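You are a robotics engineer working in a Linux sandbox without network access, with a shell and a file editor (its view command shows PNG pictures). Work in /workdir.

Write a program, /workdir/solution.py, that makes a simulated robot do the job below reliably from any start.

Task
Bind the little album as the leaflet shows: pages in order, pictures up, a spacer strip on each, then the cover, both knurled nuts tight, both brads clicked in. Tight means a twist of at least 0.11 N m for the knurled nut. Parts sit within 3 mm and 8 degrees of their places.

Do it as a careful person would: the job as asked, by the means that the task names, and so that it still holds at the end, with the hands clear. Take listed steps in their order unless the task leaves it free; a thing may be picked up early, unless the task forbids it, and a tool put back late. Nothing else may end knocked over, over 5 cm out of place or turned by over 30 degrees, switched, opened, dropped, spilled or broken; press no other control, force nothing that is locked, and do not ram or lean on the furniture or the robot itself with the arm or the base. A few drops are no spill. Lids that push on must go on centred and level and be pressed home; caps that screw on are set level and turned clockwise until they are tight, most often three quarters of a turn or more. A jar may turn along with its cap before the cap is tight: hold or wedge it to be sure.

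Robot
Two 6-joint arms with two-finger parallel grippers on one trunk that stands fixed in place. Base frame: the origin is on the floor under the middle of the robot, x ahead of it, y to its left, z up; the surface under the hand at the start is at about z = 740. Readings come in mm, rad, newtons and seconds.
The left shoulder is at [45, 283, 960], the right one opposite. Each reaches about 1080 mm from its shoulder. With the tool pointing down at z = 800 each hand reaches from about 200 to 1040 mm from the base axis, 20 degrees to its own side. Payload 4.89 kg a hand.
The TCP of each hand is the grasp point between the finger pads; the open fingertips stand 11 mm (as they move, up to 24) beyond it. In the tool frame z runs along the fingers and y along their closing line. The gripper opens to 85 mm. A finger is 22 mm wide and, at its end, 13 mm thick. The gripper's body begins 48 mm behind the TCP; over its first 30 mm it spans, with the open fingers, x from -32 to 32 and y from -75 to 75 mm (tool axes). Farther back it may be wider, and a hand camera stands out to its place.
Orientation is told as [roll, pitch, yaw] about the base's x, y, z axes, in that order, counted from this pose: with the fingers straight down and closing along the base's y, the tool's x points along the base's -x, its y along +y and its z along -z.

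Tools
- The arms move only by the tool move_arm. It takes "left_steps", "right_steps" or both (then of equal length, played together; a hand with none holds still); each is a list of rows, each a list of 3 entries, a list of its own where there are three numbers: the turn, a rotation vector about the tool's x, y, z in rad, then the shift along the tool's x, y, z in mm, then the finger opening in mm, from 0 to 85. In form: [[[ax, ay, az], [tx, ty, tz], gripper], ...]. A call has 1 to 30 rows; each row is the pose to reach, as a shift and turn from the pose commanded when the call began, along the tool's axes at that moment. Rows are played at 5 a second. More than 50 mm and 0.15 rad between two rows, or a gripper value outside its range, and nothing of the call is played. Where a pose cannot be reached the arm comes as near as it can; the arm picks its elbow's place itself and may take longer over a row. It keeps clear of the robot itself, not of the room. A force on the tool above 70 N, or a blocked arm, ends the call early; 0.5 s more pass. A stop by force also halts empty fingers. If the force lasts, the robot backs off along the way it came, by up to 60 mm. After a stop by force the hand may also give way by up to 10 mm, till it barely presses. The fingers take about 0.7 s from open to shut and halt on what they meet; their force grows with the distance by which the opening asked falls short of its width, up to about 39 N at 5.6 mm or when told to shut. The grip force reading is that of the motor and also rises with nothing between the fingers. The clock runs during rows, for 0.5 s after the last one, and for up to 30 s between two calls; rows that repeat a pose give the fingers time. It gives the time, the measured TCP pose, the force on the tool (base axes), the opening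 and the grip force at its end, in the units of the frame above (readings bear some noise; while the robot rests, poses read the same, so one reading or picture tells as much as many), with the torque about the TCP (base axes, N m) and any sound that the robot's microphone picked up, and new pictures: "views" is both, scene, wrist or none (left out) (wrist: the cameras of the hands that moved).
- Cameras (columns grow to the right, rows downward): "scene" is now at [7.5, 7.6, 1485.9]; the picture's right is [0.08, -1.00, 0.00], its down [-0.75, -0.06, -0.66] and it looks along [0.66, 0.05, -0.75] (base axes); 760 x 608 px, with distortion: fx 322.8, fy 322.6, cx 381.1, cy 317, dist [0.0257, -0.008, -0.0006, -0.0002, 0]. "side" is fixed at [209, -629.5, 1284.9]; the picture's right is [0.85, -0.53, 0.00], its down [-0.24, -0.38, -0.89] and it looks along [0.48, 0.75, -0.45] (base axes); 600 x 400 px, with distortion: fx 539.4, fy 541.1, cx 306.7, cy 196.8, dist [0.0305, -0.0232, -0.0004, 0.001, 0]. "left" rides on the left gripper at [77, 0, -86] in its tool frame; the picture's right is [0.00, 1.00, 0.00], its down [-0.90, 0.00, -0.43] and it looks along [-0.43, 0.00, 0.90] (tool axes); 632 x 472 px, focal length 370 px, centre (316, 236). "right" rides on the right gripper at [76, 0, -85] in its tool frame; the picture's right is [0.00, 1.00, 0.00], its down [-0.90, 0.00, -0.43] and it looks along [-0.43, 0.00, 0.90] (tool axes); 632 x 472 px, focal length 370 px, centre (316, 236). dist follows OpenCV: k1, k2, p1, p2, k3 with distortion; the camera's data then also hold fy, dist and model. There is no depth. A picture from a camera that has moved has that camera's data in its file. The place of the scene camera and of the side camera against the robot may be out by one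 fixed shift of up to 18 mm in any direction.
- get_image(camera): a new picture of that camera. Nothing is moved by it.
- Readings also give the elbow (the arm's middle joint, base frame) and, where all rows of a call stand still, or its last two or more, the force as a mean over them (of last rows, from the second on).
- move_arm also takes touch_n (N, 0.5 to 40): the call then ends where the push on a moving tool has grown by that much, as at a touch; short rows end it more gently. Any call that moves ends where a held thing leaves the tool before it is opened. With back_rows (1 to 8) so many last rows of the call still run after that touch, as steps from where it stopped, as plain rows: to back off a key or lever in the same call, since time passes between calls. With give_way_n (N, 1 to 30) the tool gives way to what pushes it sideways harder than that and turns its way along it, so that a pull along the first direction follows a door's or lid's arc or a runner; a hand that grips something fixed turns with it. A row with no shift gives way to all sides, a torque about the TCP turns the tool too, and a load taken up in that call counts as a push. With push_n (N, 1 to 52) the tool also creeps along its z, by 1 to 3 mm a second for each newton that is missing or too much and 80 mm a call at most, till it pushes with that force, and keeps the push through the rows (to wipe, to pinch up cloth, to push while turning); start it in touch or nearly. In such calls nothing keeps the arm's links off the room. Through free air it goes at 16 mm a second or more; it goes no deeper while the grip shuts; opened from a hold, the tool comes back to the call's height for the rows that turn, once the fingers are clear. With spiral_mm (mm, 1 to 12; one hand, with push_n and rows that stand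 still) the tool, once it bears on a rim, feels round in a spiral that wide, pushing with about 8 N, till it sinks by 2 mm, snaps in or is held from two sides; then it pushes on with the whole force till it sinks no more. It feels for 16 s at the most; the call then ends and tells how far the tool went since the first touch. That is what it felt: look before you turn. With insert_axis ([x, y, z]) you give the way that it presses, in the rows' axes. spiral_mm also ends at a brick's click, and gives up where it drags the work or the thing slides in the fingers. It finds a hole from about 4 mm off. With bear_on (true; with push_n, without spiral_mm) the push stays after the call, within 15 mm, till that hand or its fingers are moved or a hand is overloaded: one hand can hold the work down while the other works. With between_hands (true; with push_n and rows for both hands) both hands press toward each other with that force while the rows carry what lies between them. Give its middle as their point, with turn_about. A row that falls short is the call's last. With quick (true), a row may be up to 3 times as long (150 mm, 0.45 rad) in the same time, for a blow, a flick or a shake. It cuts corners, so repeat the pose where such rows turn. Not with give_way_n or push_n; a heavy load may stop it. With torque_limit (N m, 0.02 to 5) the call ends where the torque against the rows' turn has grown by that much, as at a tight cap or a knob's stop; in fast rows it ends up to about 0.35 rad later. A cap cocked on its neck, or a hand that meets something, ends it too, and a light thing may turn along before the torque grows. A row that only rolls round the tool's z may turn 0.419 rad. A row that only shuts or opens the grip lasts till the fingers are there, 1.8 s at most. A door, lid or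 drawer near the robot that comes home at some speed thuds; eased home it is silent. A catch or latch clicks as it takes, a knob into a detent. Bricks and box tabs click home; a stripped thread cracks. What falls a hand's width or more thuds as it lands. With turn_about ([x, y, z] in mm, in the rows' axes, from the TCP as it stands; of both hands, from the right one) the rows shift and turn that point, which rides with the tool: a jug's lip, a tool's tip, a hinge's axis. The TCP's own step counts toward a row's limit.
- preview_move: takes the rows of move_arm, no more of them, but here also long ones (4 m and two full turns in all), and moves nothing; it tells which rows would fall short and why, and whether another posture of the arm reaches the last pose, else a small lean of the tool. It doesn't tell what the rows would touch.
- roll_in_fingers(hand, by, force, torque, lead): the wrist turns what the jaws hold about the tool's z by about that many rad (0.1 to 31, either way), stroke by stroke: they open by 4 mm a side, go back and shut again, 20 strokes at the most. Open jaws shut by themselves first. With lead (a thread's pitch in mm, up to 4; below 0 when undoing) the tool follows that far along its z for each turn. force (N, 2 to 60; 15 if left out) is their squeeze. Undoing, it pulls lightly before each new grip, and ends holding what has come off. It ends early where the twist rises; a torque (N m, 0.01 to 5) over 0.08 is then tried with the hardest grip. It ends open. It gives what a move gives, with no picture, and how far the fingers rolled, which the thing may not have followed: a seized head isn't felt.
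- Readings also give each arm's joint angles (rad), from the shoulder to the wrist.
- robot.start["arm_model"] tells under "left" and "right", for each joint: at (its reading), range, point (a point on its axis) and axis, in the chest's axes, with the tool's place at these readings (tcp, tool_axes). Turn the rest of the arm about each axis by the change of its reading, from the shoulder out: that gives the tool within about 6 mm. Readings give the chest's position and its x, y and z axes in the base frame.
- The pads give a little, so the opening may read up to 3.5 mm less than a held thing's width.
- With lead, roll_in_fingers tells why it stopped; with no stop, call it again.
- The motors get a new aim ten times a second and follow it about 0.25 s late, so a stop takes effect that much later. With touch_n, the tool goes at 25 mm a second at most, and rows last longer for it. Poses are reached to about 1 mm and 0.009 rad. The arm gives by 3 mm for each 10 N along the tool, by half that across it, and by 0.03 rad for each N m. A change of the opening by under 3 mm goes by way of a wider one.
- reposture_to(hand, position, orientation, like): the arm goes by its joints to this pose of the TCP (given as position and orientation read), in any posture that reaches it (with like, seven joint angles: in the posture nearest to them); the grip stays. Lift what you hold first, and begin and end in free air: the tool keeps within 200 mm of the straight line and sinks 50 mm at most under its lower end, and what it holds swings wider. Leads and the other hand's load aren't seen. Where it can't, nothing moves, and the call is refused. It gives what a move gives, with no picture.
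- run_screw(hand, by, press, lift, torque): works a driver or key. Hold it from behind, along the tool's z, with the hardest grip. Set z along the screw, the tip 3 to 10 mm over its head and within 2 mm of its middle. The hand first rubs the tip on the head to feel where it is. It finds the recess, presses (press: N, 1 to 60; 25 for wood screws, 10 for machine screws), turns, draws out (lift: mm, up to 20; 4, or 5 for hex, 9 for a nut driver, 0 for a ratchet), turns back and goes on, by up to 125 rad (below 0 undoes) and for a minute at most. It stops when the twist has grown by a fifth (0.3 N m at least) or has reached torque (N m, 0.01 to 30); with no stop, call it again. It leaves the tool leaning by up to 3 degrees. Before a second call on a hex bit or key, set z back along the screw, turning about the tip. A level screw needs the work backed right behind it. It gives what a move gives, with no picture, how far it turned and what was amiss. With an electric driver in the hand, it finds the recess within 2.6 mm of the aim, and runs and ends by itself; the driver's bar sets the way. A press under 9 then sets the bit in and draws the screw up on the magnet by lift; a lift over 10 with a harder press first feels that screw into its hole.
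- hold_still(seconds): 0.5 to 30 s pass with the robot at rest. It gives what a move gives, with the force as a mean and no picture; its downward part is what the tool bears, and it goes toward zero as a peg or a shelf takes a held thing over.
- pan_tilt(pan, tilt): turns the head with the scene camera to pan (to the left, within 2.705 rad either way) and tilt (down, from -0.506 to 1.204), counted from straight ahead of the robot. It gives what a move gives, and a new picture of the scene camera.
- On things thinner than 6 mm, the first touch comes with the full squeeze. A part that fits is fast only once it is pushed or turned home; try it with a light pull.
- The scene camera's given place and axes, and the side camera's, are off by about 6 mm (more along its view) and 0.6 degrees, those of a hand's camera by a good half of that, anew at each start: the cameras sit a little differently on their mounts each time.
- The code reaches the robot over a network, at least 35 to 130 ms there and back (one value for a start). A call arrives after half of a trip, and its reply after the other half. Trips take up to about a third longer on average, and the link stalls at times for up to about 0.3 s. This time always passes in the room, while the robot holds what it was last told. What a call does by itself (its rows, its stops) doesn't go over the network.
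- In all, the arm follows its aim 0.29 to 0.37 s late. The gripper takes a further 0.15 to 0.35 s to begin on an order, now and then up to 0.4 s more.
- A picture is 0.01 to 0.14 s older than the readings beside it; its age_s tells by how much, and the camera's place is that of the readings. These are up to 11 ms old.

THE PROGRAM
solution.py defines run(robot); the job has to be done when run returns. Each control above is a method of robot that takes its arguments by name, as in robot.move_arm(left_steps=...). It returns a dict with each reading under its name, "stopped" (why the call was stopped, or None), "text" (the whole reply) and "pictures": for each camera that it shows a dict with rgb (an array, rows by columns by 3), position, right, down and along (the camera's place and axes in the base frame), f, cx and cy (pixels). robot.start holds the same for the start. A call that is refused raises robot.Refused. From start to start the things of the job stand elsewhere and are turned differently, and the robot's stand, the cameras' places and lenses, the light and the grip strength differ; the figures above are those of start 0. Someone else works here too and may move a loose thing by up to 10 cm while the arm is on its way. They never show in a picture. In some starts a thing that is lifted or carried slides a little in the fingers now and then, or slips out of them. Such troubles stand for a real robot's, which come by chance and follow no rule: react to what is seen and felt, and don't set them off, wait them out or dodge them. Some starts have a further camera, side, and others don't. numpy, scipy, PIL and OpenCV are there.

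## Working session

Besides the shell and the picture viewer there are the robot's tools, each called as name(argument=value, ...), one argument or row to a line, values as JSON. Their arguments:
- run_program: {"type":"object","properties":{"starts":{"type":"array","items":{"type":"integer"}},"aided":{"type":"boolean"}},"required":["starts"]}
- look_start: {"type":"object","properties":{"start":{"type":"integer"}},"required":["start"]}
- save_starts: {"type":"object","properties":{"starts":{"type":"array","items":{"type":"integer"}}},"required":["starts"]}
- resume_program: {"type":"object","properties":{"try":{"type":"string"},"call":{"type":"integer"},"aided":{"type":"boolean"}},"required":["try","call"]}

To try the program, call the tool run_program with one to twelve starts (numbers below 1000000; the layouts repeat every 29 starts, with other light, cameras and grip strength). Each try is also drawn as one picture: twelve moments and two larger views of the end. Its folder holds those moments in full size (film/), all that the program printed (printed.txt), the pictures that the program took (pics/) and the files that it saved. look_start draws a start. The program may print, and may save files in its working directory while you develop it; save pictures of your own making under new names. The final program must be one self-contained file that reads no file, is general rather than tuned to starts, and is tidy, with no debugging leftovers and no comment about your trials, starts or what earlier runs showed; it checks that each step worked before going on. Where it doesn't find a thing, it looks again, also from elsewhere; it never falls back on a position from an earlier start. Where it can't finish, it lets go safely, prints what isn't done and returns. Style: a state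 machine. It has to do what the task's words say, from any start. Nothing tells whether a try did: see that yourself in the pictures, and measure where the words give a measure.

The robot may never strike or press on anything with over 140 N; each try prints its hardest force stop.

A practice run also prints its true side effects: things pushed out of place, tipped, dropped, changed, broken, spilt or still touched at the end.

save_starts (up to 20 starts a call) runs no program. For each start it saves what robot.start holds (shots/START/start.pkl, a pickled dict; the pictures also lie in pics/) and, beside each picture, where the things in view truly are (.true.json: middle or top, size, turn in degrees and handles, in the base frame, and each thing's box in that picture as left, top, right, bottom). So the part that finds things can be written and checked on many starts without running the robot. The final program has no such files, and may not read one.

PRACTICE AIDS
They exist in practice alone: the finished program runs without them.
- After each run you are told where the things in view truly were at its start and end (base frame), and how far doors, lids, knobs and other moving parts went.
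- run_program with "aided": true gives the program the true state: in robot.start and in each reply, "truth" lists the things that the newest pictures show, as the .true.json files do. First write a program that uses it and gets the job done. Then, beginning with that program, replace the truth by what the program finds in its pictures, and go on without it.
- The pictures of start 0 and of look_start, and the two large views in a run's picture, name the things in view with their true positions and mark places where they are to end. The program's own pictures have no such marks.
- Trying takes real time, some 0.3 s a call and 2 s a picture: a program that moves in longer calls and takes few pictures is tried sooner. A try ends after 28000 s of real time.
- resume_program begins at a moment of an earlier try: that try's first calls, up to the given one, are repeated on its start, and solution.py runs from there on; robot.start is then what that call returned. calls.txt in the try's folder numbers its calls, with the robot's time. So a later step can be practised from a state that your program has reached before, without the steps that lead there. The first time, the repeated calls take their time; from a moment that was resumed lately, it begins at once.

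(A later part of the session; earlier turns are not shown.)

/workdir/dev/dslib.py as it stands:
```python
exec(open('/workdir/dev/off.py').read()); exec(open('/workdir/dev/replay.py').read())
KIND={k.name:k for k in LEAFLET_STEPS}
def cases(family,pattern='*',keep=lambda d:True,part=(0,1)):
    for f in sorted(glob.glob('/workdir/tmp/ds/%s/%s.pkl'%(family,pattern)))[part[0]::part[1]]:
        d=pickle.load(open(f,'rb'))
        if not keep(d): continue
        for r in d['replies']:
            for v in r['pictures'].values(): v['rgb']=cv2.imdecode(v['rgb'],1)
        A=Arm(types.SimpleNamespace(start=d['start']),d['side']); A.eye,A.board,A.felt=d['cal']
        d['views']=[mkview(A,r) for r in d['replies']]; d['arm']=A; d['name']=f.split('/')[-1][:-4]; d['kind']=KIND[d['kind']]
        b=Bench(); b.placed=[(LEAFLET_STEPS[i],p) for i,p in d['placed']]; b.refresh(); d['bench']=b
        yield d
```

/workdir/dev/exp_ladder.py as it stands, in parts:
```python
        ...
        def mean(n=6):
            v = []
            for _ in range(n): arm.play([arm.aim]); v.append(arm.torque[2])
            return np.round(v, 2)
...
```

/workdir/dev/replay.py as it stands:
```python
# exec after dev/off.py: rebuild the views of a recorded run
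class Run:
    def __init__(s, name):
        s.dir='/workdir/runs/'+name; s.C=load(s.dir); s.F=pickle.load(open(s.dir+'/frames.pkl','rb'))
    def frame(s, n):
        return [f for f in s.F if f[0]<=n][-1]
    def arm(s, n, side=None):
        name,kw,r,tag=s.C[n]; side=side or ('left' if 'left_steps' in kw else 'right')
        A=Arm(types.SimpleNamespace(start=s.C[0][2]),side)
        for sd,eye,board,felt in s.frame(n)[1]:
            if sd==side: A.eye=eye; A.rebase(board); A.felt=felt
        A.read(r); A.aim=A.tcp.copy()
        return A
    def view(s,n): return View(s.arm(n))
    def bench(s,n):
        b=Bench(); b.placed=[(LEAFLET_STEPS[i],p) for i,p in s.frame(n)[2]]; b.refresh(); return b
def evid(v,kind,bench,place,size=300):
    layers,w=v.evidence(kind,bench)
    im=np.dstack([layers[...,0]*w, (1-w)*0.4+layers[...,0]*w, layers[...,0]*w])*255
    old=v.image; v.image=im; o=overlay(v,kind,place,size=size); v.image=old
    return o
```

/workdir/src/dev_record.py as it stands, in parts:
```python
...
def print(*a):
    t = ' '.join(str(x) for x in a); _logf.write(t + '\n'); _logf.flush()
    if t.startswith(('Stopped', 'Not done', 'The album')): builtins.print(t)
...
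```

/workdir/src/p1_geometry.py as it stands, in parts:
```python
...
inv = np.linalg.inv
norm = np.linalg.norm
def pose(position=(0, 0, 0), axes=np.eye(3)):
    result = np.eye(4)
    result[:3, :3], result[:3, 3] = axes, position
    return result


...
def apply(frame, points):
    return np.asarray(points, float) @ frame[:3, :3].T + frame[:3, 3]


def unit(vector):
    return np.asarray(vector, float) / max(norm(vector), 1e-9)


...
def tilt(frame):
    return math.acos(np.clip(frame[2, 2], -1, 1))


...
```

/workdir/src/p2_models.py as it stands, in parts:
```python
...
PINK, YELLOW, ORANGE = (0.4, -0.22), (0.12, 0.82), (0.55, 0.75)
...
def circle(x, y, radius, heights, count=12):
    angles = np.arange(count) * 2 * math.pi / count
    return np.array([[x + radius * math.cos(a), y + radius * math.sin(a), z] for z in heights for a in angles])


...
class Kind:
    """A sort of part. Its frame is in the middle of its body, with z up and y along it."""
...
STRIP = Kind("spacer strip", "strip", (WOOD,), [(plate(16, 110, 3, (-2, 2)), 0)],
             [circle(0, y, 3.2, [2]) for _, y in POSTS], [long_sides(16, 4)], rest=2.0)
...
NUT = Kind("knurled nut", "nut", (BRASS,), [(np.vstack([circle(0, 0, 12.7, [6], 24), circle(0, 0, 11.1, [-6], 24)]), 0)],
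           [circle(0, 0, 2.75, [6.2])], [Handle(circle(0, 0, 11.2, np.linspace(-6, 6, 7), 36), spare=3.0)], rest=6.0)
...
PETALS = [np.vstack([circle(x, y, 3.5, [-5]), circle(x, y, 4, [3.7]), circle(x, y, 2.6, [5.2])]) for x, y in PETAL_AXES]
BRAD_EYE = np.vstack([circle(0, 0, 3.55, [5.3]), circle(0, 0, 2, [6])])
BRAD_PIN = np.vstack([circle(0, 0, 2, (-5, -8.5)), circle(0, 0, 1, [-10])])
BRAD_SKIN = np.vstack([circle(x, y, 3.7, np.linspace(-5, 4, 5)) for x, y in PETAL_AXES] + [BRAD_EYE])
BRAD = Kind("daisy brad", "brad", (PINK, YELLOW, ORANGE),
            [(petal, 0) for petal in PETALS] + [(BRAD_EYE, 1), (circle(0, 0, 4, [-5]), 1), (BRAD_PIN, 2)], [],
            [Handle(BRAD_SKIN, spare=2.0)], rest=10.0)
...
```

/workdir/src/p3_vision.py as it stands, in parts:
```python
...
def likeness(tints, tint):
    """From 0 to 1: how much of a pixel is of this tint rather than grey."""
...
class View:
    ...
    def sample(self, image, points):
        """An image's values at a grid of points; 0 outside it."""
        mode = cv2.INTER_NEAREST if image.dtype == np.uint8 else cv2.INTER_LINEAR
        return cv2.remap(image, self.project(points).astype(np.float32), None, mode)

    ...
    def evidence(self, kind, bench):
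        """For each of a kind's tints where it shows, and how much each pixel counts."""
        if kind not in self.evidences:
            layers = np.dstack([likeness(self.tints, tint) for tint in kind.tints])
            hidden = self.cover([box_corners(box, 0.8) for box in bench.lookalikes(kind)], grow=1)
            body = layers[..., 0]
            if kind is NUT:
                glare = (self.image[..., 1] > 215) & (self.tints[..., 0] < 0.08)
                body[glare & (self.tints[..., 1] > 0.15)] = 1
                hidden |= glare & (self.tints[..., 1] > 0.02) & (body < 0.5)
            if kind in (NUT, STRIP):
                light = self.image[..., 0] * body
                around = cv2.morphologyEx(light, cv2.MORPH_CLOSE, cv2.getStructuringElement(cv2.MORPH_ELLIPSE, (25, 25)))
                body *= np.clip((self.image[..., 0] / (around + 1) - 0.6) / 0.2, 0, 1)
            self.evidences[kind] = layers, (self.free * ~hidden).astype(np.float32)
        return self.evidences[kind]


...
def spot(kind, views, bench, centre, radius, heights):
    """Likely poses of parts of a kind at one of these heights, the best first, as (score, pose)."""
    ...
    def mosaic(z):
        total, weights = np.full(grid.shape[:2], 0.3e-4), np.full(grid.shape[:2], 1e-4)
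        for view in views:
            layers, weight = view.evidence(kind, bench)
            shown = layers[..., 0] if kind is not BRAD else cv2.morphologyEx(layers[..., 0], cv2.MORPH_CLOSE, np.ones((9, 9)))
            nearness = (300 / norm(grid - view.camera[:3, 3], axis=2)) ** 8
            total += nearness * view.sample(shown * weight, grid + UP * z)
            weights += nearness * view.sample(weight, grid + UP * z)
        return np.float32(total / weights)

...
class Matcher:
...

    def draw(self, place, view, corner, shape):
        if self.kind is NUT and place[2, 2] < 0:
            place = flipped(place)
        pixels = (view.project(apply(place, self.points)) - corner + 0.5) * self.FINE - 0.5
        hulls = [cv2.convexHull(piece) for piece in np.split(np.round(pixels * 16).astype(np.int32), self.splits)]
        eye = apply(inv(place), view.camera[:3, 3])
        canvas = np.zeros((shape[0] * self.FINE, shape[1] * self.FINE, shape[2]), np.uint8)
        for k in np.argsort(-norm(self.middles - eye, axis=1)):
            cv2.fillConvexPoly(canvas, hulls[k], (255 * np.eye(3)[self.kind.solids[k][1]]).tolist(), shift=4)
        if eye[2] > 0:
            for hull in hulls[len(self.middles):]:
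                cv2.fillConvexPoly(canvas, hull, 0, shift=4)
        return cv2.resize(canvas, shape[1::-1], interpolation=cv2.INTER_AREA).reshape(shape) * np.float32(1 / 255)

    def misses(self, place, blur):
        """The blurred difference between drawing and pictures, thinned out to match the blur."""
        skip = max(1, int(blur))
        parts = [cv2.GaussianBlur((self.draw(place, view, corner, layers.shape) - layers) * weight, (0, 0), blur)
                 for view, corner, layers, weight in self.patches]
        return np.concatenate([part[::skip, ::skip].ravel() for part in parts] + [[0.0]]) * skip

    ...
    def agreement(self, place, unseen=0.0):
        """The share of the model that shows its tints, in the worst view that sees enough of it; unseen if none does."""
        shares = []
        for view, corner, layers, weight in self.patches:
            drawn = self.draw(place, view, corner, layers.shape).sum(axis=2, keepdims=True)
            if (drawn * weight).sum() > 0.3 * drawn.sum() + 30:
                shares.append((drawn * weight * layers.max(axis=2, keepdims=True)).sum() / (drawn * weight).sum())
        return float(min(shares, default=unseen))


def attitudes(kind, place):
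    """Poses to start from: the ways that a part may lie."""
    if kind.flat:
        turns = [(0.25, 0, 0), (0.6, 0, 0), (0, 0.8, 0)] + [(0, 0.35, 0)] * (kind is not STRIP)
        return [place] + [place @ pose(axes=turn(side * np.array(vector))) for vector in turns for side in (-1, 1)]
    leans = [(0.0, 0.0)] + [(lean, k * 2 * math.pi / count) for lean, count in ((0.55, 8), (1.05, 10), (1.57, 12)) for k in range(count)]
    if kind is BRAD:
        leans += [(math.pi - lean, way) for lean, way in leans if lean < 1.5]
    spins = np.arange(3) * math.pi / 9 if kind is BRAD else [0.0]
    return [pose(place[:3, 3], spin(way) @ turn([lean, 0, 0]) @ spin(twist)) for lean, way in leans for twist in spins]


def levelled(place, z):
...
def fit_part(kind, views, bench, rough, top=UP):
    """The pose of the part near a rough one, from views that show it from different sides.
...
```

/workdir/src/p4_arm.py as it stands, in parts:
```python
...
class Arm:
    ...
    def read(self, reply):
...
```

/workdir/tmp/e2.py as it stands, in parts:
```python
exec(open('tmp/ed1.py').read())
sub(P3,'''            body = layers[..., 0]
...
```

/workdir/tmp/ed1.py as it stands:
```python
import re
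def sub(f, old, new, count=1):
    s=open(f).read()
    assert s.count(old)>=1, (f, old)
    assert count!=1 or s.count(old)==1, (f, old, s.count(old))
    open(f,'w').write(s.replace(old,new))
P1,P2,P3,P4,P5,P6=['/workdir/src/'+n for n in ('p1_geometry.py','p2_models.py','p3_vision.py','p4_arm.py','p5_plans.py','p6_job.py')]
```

View /workdir/tmp/m.png

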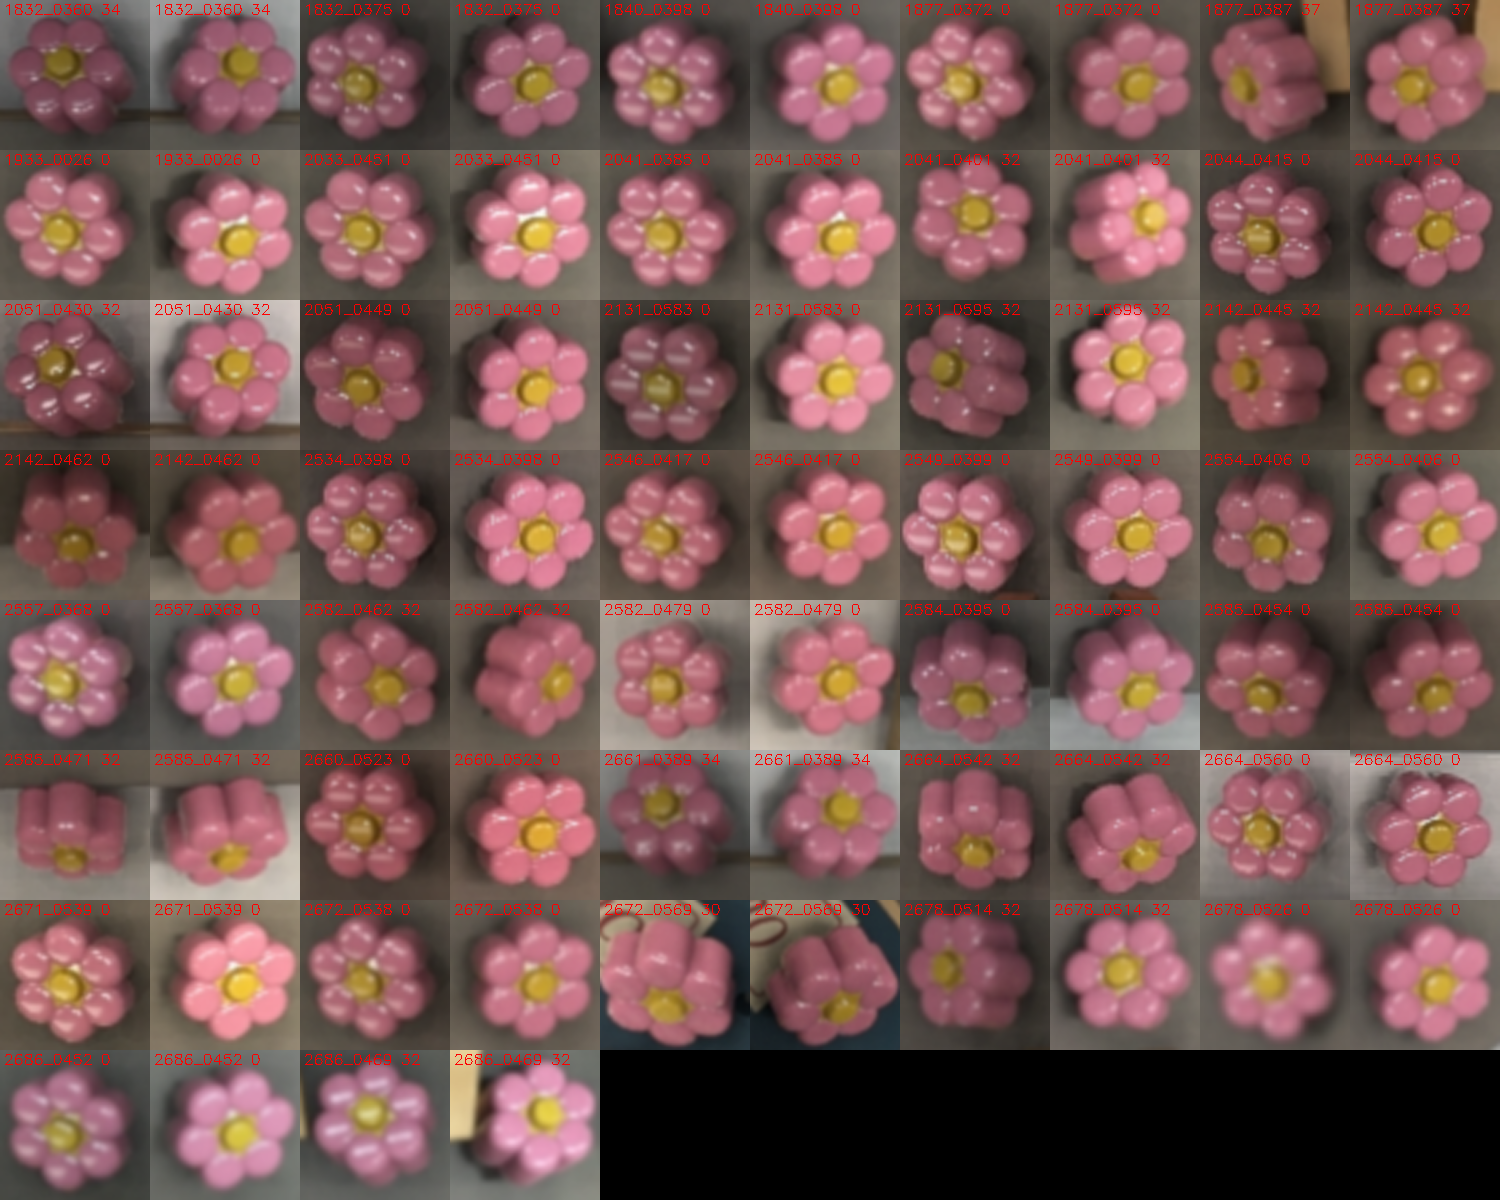

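```bash
cd /workdir && python - <<'E'
exec(open('tmp/ed1.py').read())
sub(P2,'''BRAD_PIN = np.vstack([circle(0, 0, 2, (-5, -8.5)), circle(0, 0, 1, [-10])])''','''BRAD_PIN = np.vstack([circle(0, 0, 1.8, (-5, -8.5)), circle(0, 0, 1, [-10])])''')
sub(P2,'''BRAD = Kind("daisy brad", "brad", (PINK, YELLOW, ORANGE),
            [(petal, 0) for petal in PETALS] + [(BRAD_EYE, 1), (circle(0, 0, 4, [-5]), 1), (BRAD_PIN, 2)], [],''',
'''# The middle of the brad's underside shimmers between its two tints; it is drawn in a third colour that stands for either.
BRAD = Kind("daisy brad", "brad", (PINK, YELLOW),
            [(petal, 0) for petal in PETALS] + [(BRAD_EYE, 1), (BRAD_PIN, 1), (circle(0, 0, 7.2, [-5]), 2)], [],''')
sub(P3,'''            if kind in (NUT, STRIP):
                light''','''            if kind is BRAD:
                layers[..., 1] = np.maximum(layers[..., 1], likeness(self.tints, ORANGE))
                amid = cv2.morphologyEx(body, cv2.MORPH_CLOSE, cv2.getStructuringElement(cv2.MORPH_ELLIPSE, (41, 41)))
                body[:] = np.maximum(body, amid * (norm(self.tints, axis=2) > 0.25) - layers[..., 1])
            if kind in (NUT, STRIP):
                light''')
sub(P3,'''            shown = layers[..., 0] if kind is not BRAD else cv2.morphologyEx(layers[..., 0], cv2.MORPH_CLOSE, np.ones((9, 9)))
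''','''            shown = layers[..., 0]
            if kind is BRAD:
                shown = np.minimum(layers.sum(axis=2), cv2.morphologyEx(shown, cv2.MORPH_CLOSE, np.ones((35, 35))))
''')
sub(P3,'''    def draw(self, place, view, corner, shape):
''','''    def draw(self, place, view, corner, layers):
''')
sub(P3,'''        canvas = np.zeros((shape[0] * self.FINE, shape[1] * self.FINE, shape[2]), np.uint8)
''','''        height, width = layers.shape[:2]
        canvas = np.zeros((height * self.FINE, width * self.FINE, 3 if self.kind is BRAD else 1), np.uint8)
''')
sub(P3,'''        return cv2.resize(canvas, shape[1::-1], interpolation=cv2.INTER_AREA).reshape(shape) * np.float32(1 / 255)
''','''        drawn = np.atleast_3d(cv2.resize(canvas, (width, height), interpolation=cv2.INTER_AREA)) * np.float32(1 / 255)
        if self.kind is BRAD:
            return drawn[..., :2] + drawn[..., 2:] * np.dstack([1 - layers[..., 1], layers[..., 1]])
        return drawn
''')
sub(P3,"self.draw(place, view, corner, layers.shape)","self.draw(place, view, corner, layers)",count=2)
sub(P3,"layers.max(axis=2, keepdims=True)","np.minimum(layers.sum(axis=2, keepdims=True), 1)")
E
cat > tmp/t32.py <<'E'
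exec(open('dev/dslib.py').read())
def feats(views,place):
    out=[]
    for v in views:
        eye=apply(inv(place),v.camera[:3,3]); side=np.sign(eye[2]); c=abs(unit(eye)[2])
        g=np.array([circle(0,0,r,[side*5.3],24) for r in (0.6,1.2,1.8,2.5,3.1,4.8,5.5,6.2)])
        P=apply(place,g); L=v.evidence(BRAD,None)[0]
        gold=v.sample(L[...,1].copy(),P); G=v.sample(v.image[...,1],P); t0=v.sample(v.tints[...,0].copy(),P)
        out.append('c%.2f in %.2f out %.2f lum %.2f t %.2f'%(c,gold[3:5].mean(),gold[5:].mean(),np.percentile(G[:3],30)/np.median(G[5:]),np.percentile(t0[:3],70)))
    return ' | '.join(out)
part=(int(sys.argv[1]),2)
for d in cases('brad',keep=lambda d:d['tilt'] is not None and norm((d['true']-d['centre'])[:2])<40,part=part):
    found=spot(BRAD,d['views'],d['bench'],d['centre'],170,10+np.arange(-9,50,9))
    sc=[s for s,p in found if norm(p[:3,3]-d['true'])<12]
    s=fit_part(BRAD,d['views'],d['bench'],pose(d['true']+[1,-1,2]))
    print(d['name'],'spot %.2f'%max(sc+[0]),'true %3d seen %3.0f'%(d['tilt'],math.degrees(tilt(s.place))),int(s.level),apply(s.place,[0,0,-2])-d['true'],'agr %.2f'%s.agreement,feats(d['views'],s.place),flush=True)
E
export OMP_NUM_THREADS=1; time (python tmp/t32.py 0 > tmp/o0 & python tmp/t32.py 1 > tmp/o1; wait); sort -k5,5n tmp/o0 tmp/o1
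```

```text
018_start32_0375 spot 0.98 true   0 seen 179 0 [-0.14 -0.57  4.72] agr 0.96 c0.94 in 0.68 out 0.00 lum 1.37 t 0.13 | c0.92 in 0.74 out 0.00 lum 1.41 t 0.13
018_start40_0398 spot 0.98 true   0 seen 176 0 [0.23 0.18 5.08] agr 0.96 c0.93 in 0.53 out 0.00 lum 1.31 t 0.11 | c0.95 in 0.66 out 0.00 lum 1.41 t 0.13
018_start40_0414 spot 0.97 true   0 seen 178 0 [0.25 0.42 4.76] agr 0.95 c0.93 in 0.57 out 0.00 lum 1.37 t 0.13 | c0.94 in 0.65 out 0.00 lum 1.36 t 0.13
018_start77_0372 spot 0.98 true   0 seen 176 0 [-0.11  0.08  4.46] agr 0.97 c0.96 in 0.52 out 0.00 lum 1.33 t 0.11 | c0.92 in 0.72 out 0.00 lum 1.39 t 0.12
019_start33_0026 spot 0.95 true   0 seen 176 0 [ 0.11 -0.11  4.66] agr 0.91 c0.94 in 0.63 out 0.00 lum 1.36 t 0.12 | c0.94 in 0.53 out 0.00 lum 1.28 t 0.12
019_start33_0028 spot 0.99 true   0 seen 178 0 [-0.07  0.12  5.07] agr 0.92 c0.95 in 0.56 out 0.00 lum 1.28 t 0.13 | c0.95 in 0.67 out 0.00 lum 1.39 t 0.12
020_start33_0451 spot 0.95 true   0 seen 178 0 [ 0.02 -0.07  3.92] agr 0.92 c0.93 in 0.68 out 0.00 lum 1.36 t 0.12 | c0.92 in 0.67 out 0.00 lum 1.37 t 0.12
020_start33_0469 spot 0.97 true   0 seen 173 0 [-0.67 -0.04  5.57] agr 0.94 c0.94 in 0.54 out 0.00 lum 1.30 t 0.13 | c0.97 in 0.66 out 0.00 lum 1.37 t 0.13
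020_start41_0385 spot 0.98 true   0 seen 177 0 [0.12 0.26 4.37] agr 0.96 c0.94 in 0.62 out 0.00 lum 1.33 t 0.12 | c0.93 in 0.65 out 0.00 lum 1.38 t 0.13
020_start44_0415 spot 0.98 true   0 seen 179 0 [-0.07 -0.23  4.68] agr 0.95 c0.93 in 0.74 out 0.00 lum 1.34 t 0.12 | c0.94 in 0.73 out 0.00 lum 1.42 t 0.13
020_start44_0433 spot 0.98 true   0 seen 174 0 [-0.88  0.12  4.79] agr 0.94 c0.96 in 0.53 out 0.00 lum 1.19 t 0.15 | c0.94 in 0.76 out 0.00 lum 1.42 t 0.13
020_start51_0449 spot 0.98 true   0 seen 175 0 [-0.24 -0.43  4.79] agr 0.94 c0.92 in 0.74 out 0.00 lum 1.41 t 0.14 | c0.95 in 0.69 out 0.00 lum 1.32 t 0.12
020_start51_0463 spot 0.97 true   0 seen 177 0 [-0.4  -0.32  4.76] agr 0.94 c0.94 in 0.71 out 0.00 lum 1.29 t 0.14 | c0.95 in 0.68 out 0.00 lum 1.38 t 0.12
021_start31_0583 spot 0.97 true   0 seen 170 0 [-0.43  0.09  4.88] agr 0.93 c0.94 in 0.35 out 0.00 lum 1.08 t 0.16 | c0.97 in 0.71 out 0.00 lum 1.33 t 0.12
021_start31_0612 spot 0.99 true   0 seen 176 0 [-0.34  0.07  4.77] agr 0.95 c0.90 in 0.64 out 0.00 lum 1.40 t 0.13 | c0.94 in 0.67 out 0.00 lum 1.40 t 0.11
021_start42_0462 spot 0.98 true   0 seen 177 0 [0.21 0.5  3.4 ] agr 0.95 c0.90 in 0.71 out 0.00 lum 1.32 t 0.17 | c0.91 in 0.57 out 0.00 lum 1.17 t 0.16
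025_start34_0398 spot 0.98 true   0 seen 178 0 [0.24 0.01 4.7 ] agr 0.97 c0.93 in 0.70 out 0.00 lum 1.44 t 0.13 | c0.94 in 0.81 out 0.00 lum 1.37 t 0.13
025_start34_0415 spot 0.97 true   0 seen 176 0 [ 0.31 -0.23  6.41] agr 0.93 c0.98 in 0.68 out 0.00 lum 1.41 t 0.16 | c0.95 in 0.65 out 0.00 lum 1.37 t 0.13
025_start46_0417 spot 0.97 true   0 seen 175 0 [-0.26 -0.15  5.37] agr 0.95 c0.93 in 0.43 out 0.00 lum 1.30 t 0.12 | c0.96 in 0.66 out 0.00 lum 1.37 t 0.12
025_start46_0437 spot 0.97 true   0 seen 174 0 [ 0.09 -0.09  5.08] agr 0.94 c0.95 in 0.52 out 0.00 lum 1.32 t 0.12 | c0.96 in 0.66 out 0.00 lum 1.36 t 0.12
025_start49_0399 spot 0.99 true   0 seen 176 0 [ 0.18 -0.32  5.24] agr 0.95 c0.94 in 0.54 out 0.00 lum 1.27 t 0.11 | c0.95 in 0.75 out 0.00 lum 1.34 t 0.11
025_start49_0419 spot 0.99 true   0 seen 177 0 [ 0.3  -0.43  4.66] agr 0.95 c0.92 in 0.74 out 0.00 lum 1.34 t 0.15 | c0.95 in 0.77 out 0.00 lum 1.38 t 0.12
025_start54_0406 spot 0.99 true   0 seen 176 0 [-0.53  0.22  4.96] agr 0.96 c0.91 in 0.70 out 0.00 lum 1.33 t 0.17 | c0.94 in 0.76 out 0.00 lum 1.37 t 0.13
025_start54_0425 spot 0.98 true   0 seen 178 0 [-0.16  0.37  4.13] agr 0.95 c0.93 in 0.64 out 0.00 lum 1.46 t 0.13 | c0.94 in 0.71 out 0.00 lum 1.40 t 0.12
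025_start57_0368 spot 0.99 true   0 seen 179 0 [-0.4   0.    4.95] agr 0.96 c0.94 in 0.61 out 0.00 lum 1.36 t 0.13 | c0.94 in 0.69 out 0.00 lum 1.39 t 0.13
025_start57_0384 spot 0.99 true   0 seen 170 0 [-0.58 -0.56  4.78] agr 0.96 c0.98 in 0.46 out 0.00 lum 1.38 t 0.15 | c0.91 in 0.59 out 0.00 lum 1.20 t 0.15
025_start82_0479 spot 0.98 true   0 seen 174 0 [-0.14  0.53  5.1 ] agr 0.90 c0.96 in 0.61 out 0.00 lum 1.22 t 0.12 | c0.95 in 0.67 out 0.00 lum 1.39 t 0.13
025_start84_0395 spot 0.99 true   0 seen 177 0 [-0.65 -0.31  4.43] agr 0.96 c0.85 in 0.63 out 0.00 lum 1.17 t 0.17 | c0.86 in 0.74 out 0.00 lum 1.32 t 0.14
025_start84_0407 spot 0.94 true   0 seen 177 0 [0.58 0.09 4.79] agr 0.90 c0.91 in 0.79 out 0.00 lum 1.36 t 0.13 | c0.93 in 0.63 out 0.00 lum 1.34 t 0.13
025_start84_0425 spot 0.99 true   0 seen 173 0 [-0.27  0.05  5.28] agr 0.97 c0.96 in 0.42 out 0.00 lum 1.19 t 0.15 | c0.95 in 0.69 out 0.00 lum 1.39 t 0.13
025_start84_0435 spot 0.92 true   0 seen 177 0 [0.03 0.12 5.11] agr 0.87 c0.92 in 0.78 out 0.00 lum 1.36 t 0.13 | c0.93 in 0.55 out 0.00 lum 1.32 t 0.13
025_start85_0454 spot 0.98 true   0 seen 175 0 [-0.56 -0.22  4.13] agr 0.96 c0.87 in 0.64 out 0.00 lum 1.25 t 0.12 | c0.87 in 0.67 out 0.00 lum 1.20 t 0.14
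026_start60_0523 spot 0.97 true   0 seen 176 0 [-0.58  0.28  4.76] agr 0.93 c0.93 in 0.50 out 0.00 lum 1.22 t 0.14 | c0.91 in 0.74 out 0.00 lum 1.42 t 0.13
026_start60_0543 spot 0.98 true   0 seen 177 0 [-0.95  0.42  5.53] agr 0.93 c0.94 in 0.53 out 0.00 lum 1.38 t 0.14 | c0.94 in 0.64 out 0.00 lum 1.37 t 0.13
026_start64_0560 spot 0.94 true   0 seen 174 0 [-0.23 -0.2   4.47] agr 0.88 c0.93 in 0.62 out 0.00 lum 1.37 t 0.13 | c0.96 in 0.55 out 0.00 lum 1.25 t 0.13
026_start71_0539 spot 0.97 true   0 seen 175 0 [0.02 0.56 4.77] agr 0.95 c0.94 in 0.56 out 0.00 lum 1.36 t 0.11 | c0.95 in 0.67 out 0.00 lum 1.31 t 0.10
026_start71_0558 spot 0.99 true   0 seen 179 0 [ 0.04 -0.33  3.77] agr 0.95 c0.89 in 0.77 out 0.00 lum 1.37 t 0.14 | c0.90 in 0.73 out 0.00 lum 1.31 t 0.11
026_start72_0538 spot 0.98 true   0 seen 179 0 [-0.3   0.4   4.78] agr 0.96 c0.94 in 0.54 out 0.00 lum 1.28 t 0.12 | c0.94 in 0.62 out 0.00 lum 1.34 t 0.13
026_start72_0556 spot 0.99 true   0 seen 178 0 [-0.12  0.25  4.65] agr 0.97 c0.94 in 0.55 out 0.00 lum 1.20 t 0.11 | c0.92 in 0.68 out 0.00 lum 1.41 t 0.12
026_start78_0526 spot 0.99 true   0 seen 175 0 [ 0.08 -0.26  4.62] agr 0.95 c0.97 in 0.31 out 0.00 lum 1.32 t 0.13 | c0.95 in 0.68 out 0.00 lum 1.36 t 0.14
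026_start86_0452 spot 0.98 true   0 seen 179 0 [0.12 0.2  4.5 ] agr 0.94 c0.93 in 0.49 out 0.00 lum 1.31 t 0.12 | c0.93 in 0.63 out 0.00 lum 1.32 t 0.11
026_start72_0569 spot 1.00 true  30 seen  28 0 [0.2  0.6  1.09] agr 0.98 c0.73 in 0.74 out 0.00 lum 1.36 t 0.13 | c0.66 in 0.81 out 0.00 lum 1.43 t 0.14
020_start41_0401 spot 0.99 true  32 seen 154 0 [-1.88  0.56  3.39] agr 0.96 c0.97 in 0.58 out 0.00 lum 1.40 t 0.13 | c0.88 in 0.44 out 0.00 lum 1.01 t 0.17
020_start51_0430 spot 0.95 true  32 seen 146 0 [-1.13 -0.44  4.12] agr 0.91 c0.85 in 0.77 out 0.00 lum 1.44 t 0.13 | c0.92 in 0.77 out 0.00 lum 1.36 t 0.12
021_start31_0595 spot 0.99 true  32 seen 153 0 [-1.87 -0.79  4.2 ] agr 0.93 c0.85 in 0.54 out 0.00 lum 1.01 t 0.17 | c0.98 in 0.63 out 0.00 lum 1.30 t 0.13
021_start31_0626 spot 0.98 true  32 seen 148 0 [-0.64  1.08  2.99] agr 0.94 c0.99 in 0.56 out 0.00 lum 1.32 t 0.14 | c0.77 in 0.59 out 0.00 lum 1.12 t 0.15
021_start42_0445 spot 0.98 true  32 seen 149 0 [-0.63 -1.3   3.12] agr 0.96 c0.73 in 0.56 out 0.00 lum 0.95 t 0.18 | c0.98 in 0.65 out 0.00 lum 1.38 t 0.13
021_start42_0491 spot 1.00 true  32 seen  31 0 [-0.31  0.04  0.21] agr 0.97 c0.69 in 0.71 out 0.00 lum 1.31 t 0.15 | c0.93 in 0.77 out 0.00 lum 1.44 t 0.14
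025_start82_0462 spot 1.00 true  32 seen  31 0 [-0.49  0.19  0.59] agr 0.98 c0.92 in 0.77 out 0.00 lum 1.45 t 0.14 | c0.63 in 0.78 out 0.00 lum 1.40 t 0.13
025_start85_0471 spot 1.00 true  32 seen  36 0 [-0.38 -0.34 -0.21] agr 0.95 c0.44 in 0.74 out 0.01 lum 1.15 t 0.15 | c0.51 in 0.80 out 0.01 lum 1.28 t 0.13
025_start85_0485 spot 0.99 true  32 seen  31 0 [-0.15 -0.15  0.66] agr 0.97 c0.61 in 0.74 out 0.00 lum 1.30 t 0.13 | c0.91 in 0.82 out 0.00 lum 1.43 t 0.13
026_start61_0401 spot 0.99 true  32 seen 149 0 [-2.34  1.08  4.12] agr 0.97 c0.87 in 0.72 out 0.00 lum 1.40 t 0.13 | c0.94 in 0.66 out 0.00 lum 1.41 t 0.13
026_start61_0448 spot 0.96 true  32 seen 149 0 [-2.52  0.21  3.74] agr 0.93 c0.94 in 0.60 out 0.00 lum 1.35 t 0.13 | c0.87 in 0.63 out 0.00 lum 1.38 t 0.13
026_start64_0542 spot 1.00 true  32 seen 155 0 [1.73 0.81 3.17] agr 0.97 c0.82 in 0.73 out 0.00 lum 1.39 t 0.15 | c0.73 in 0.51 out 0.02 lum 1.27 t 0.15
026_start78_0514 spot 0.99 true  32 seen 149 0 [-1.41 -1.12  2.93] agr 0.97 c0.78 in 0.56 out 0.00 lum 1.11 t 0.17 | c0.98 in 0.59 out 0.00 lum 1.34 t 0.12
026_start78_0532 spot 0.99 true  32 seen 151 0 [-0.24 -2.33  3.81] agr 0.96 c0.87 in 0.60 out 0.00 lum 1.15 t 0.16 | c0.98 in 0.43 out 0.00 lum 1.27 t 0.14
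026_start78_0549 spot 1.00 true  32 seen 155 0 [ 1.39 -0.11  3.28] agr 0.98 c0.88 in 0.53 out 0.00 lum 1.38 t 0.14 | c0.69 in 0.48 out 0.00 lum 1.22 t 0.14
026_start78_0625 spot 1.00 true  32 seen  31 0 [-0.01 -0.72 -0.11] agr 0.98 c0.61 in 0.65 out 0.00 lum 1.34 t 0.15 | c0.83 in 0.75 out 0.00 lum 1.37 t 0.13
026_start78_0637 spot 1.00 true  32 seen 152 0 [1.43 0.35 3.12] agr 0.97 c0.82 in 0.80 out 0.00 lum 1.31 t 0.14 | c0.57 in 0.54 out 0.06 lum 1.19 t 0.15
026_start86_0469 spot 0.99 true  32 seen 147 0 [-1.88 -0.35  4.57] agr 0.92 c0.92 in 0.57 out 0.00 lum 1.27 t 0.11 | c0.93 in 0.56 out 0.00 lum 1.28 t 0.13
018_start32_0360 spot 0.99 true  34 seen 146 0 [-1.31  0.29  4.14] agr 0.95 c0.89 in 0.72 out 0.00 lum 1.41 t 0.14 | c0.89 in 0.78 out 0.00 lum 1.35 t 0.14
026_start61_0389 spot 0.98 true  34 seen 146 0 [-2.6   0.35  4.44] agr 0.92 c0.87 in 0.57 out 0.00 lum 1.34 t 0.14 | c0.91 in 0.72 out 0.00 lum 1.38 t 0.13
018_start77_0387 spot 1.00 true  37 seen  37 0 [-0.03  0.52  1.08] agr 0.98 c0.55 in 0.73 out 0.00 lum 1.21 t 0.15 | c0.90 in 0.77 out 0.00 lum 1.37 t 0.14
021_start42_0478 spot 0.98 true  90 seen  90 0 [-2.93  0.22  0.05] agr 0.94 c0.41 in 0.45 out 0.14 lum 1.75 t 0.13 | c0.32 in 0.78 out 0.11 lum 1.63 t 0.16
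026_start78_0586 spot 0.80 true  90 seen  90 0 [ 0.12 -0.63  0.93] agr 0.87 c0.34 in 0.48 out 0.19 lum 1.19 t 0.23 | c0.06 in 0.19 out 0.09 lum 1.36 t 0.24
026_start78_0612 spot 0.82 true  90 seen  84 0 [-0.92  0.15  1.78] agr 0.86 c0.43 in 0.73 out 0.02 lum 1.77 t 0.14 | c0.15 in 0.27 out 0.09 lum 1.28 t 0.21
026_start86_0482 spot 0.76 true  90 seen  88 0 [-0.27  0.34  0.6 ] agr 0.91 c0.03 in 0.01 out 0.01 lum 1.17 t 0.29 | c0.10 in 0.25 out 0.13 lum 1.49 t 0.21
026_start86_0495 spot 0.84 true  90 seen  87 0 [0.48 0.61 0.41] agr 0.93 c0.01 in 0.00 out 0.00 lum 1.25 t 0.29 | c0.38 in 0.35 out 0.16 lum 1.71 t 0.19
026_start61_0436 spot 1.00 true 180 seen 167 0 [ 0.46 -0.38  2.53] agr 0.95 c0.81 in 0.54 out 0.20 lum 0.96 t 0.24 | c0.93 in 0.58 out 0.26 lum 0.62 t 0.36
026_start78_0574 spot 1.00 true 180 seen 174 0 [-0.69 -0.51  2.6 ] agr 0.96 c0.95 in 0.06 out 0.00 lum 0.72 t 0.37 | c0.95 in 0.09 out 0.00 lum 0.68 t 0.40
026_start78_0600 spot 1.00 true 180 seen 171 0 [-0.37  0.1   2.42] agr 0.95 c0.95 in 0.18 out 0.12 lum 0.73 t 0.33 | c0.96 in 0.10 out 0.01 lum 0.66 t 0.40
026_start86_0505 spot 0.99 true 180 seen 152 0 [-0.4  -0.22  2.24] agr 0.97 c0.85 in 0.88 out 0.47 lum 0.85 t 0.25 | c0.98 in 0.97 out 0.31 lum 0.69 t 0.22
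026_start86_0515 spot 1.00 true 180 seen 162 0 [ 0.02 -0.16  2.03] agr 0.96 c0.84 in 0.86 out 0.45 lum 0.92 t 0.15 | c0.93 in 0.92 out 0.40 lum 0.63 t 0.27
026_start86_0525 spot 1.00 true 180 seen 162 0 [-0.07  0.31  2.5 ] agr 0.97 c0.80 in 0.82 out 0.38 lum 0.85 t 0.24 | c0.98 in 0.80 out 0.42 lum 0.56 t 0.30
026_start86_0530 spot 1.00 true 180 seen 175 0 [-0.09  0.48  2.4 ] agr 0.97 c0.92 in 0.88 out 0.50 lum 0.81 t 0.28 | c0.97 in 0.68 out 0.45 lum 0.65 t 0.25
026_start86_0542 spot 1.00 true 180 seen 171 0 [0.17 0.43 2.1 ] agr 0.96 c0.87 in 0.66 out 0.38 lum 0.83 t 0.26 | c0.96 in 0.87 out 0.45 lum 0.51 t 0.33
026_start86_0556 spot 0.97 true 180 seen 152 0 [ 0.01 -1.04  1.68] agr 0.94 c0.84 in 0.53 out 0.15 lum 0.93 t 0.20 | c0.98 in 0.12 out 0.00 lum 0.73 t 0.24
026_start86_0576 spot 1.00 true 180 seen 172 0 [ 0.2  -0.04  2.71] agr 0.97 c0.95 in 1.00 out 0.77 lum 0.62 t 0.27 | c0.95 in 1.00 out 0.77 lum 0.59 t 0.31
real	2m25.991s
user	4m12.425s
sys	0m1.232s
```

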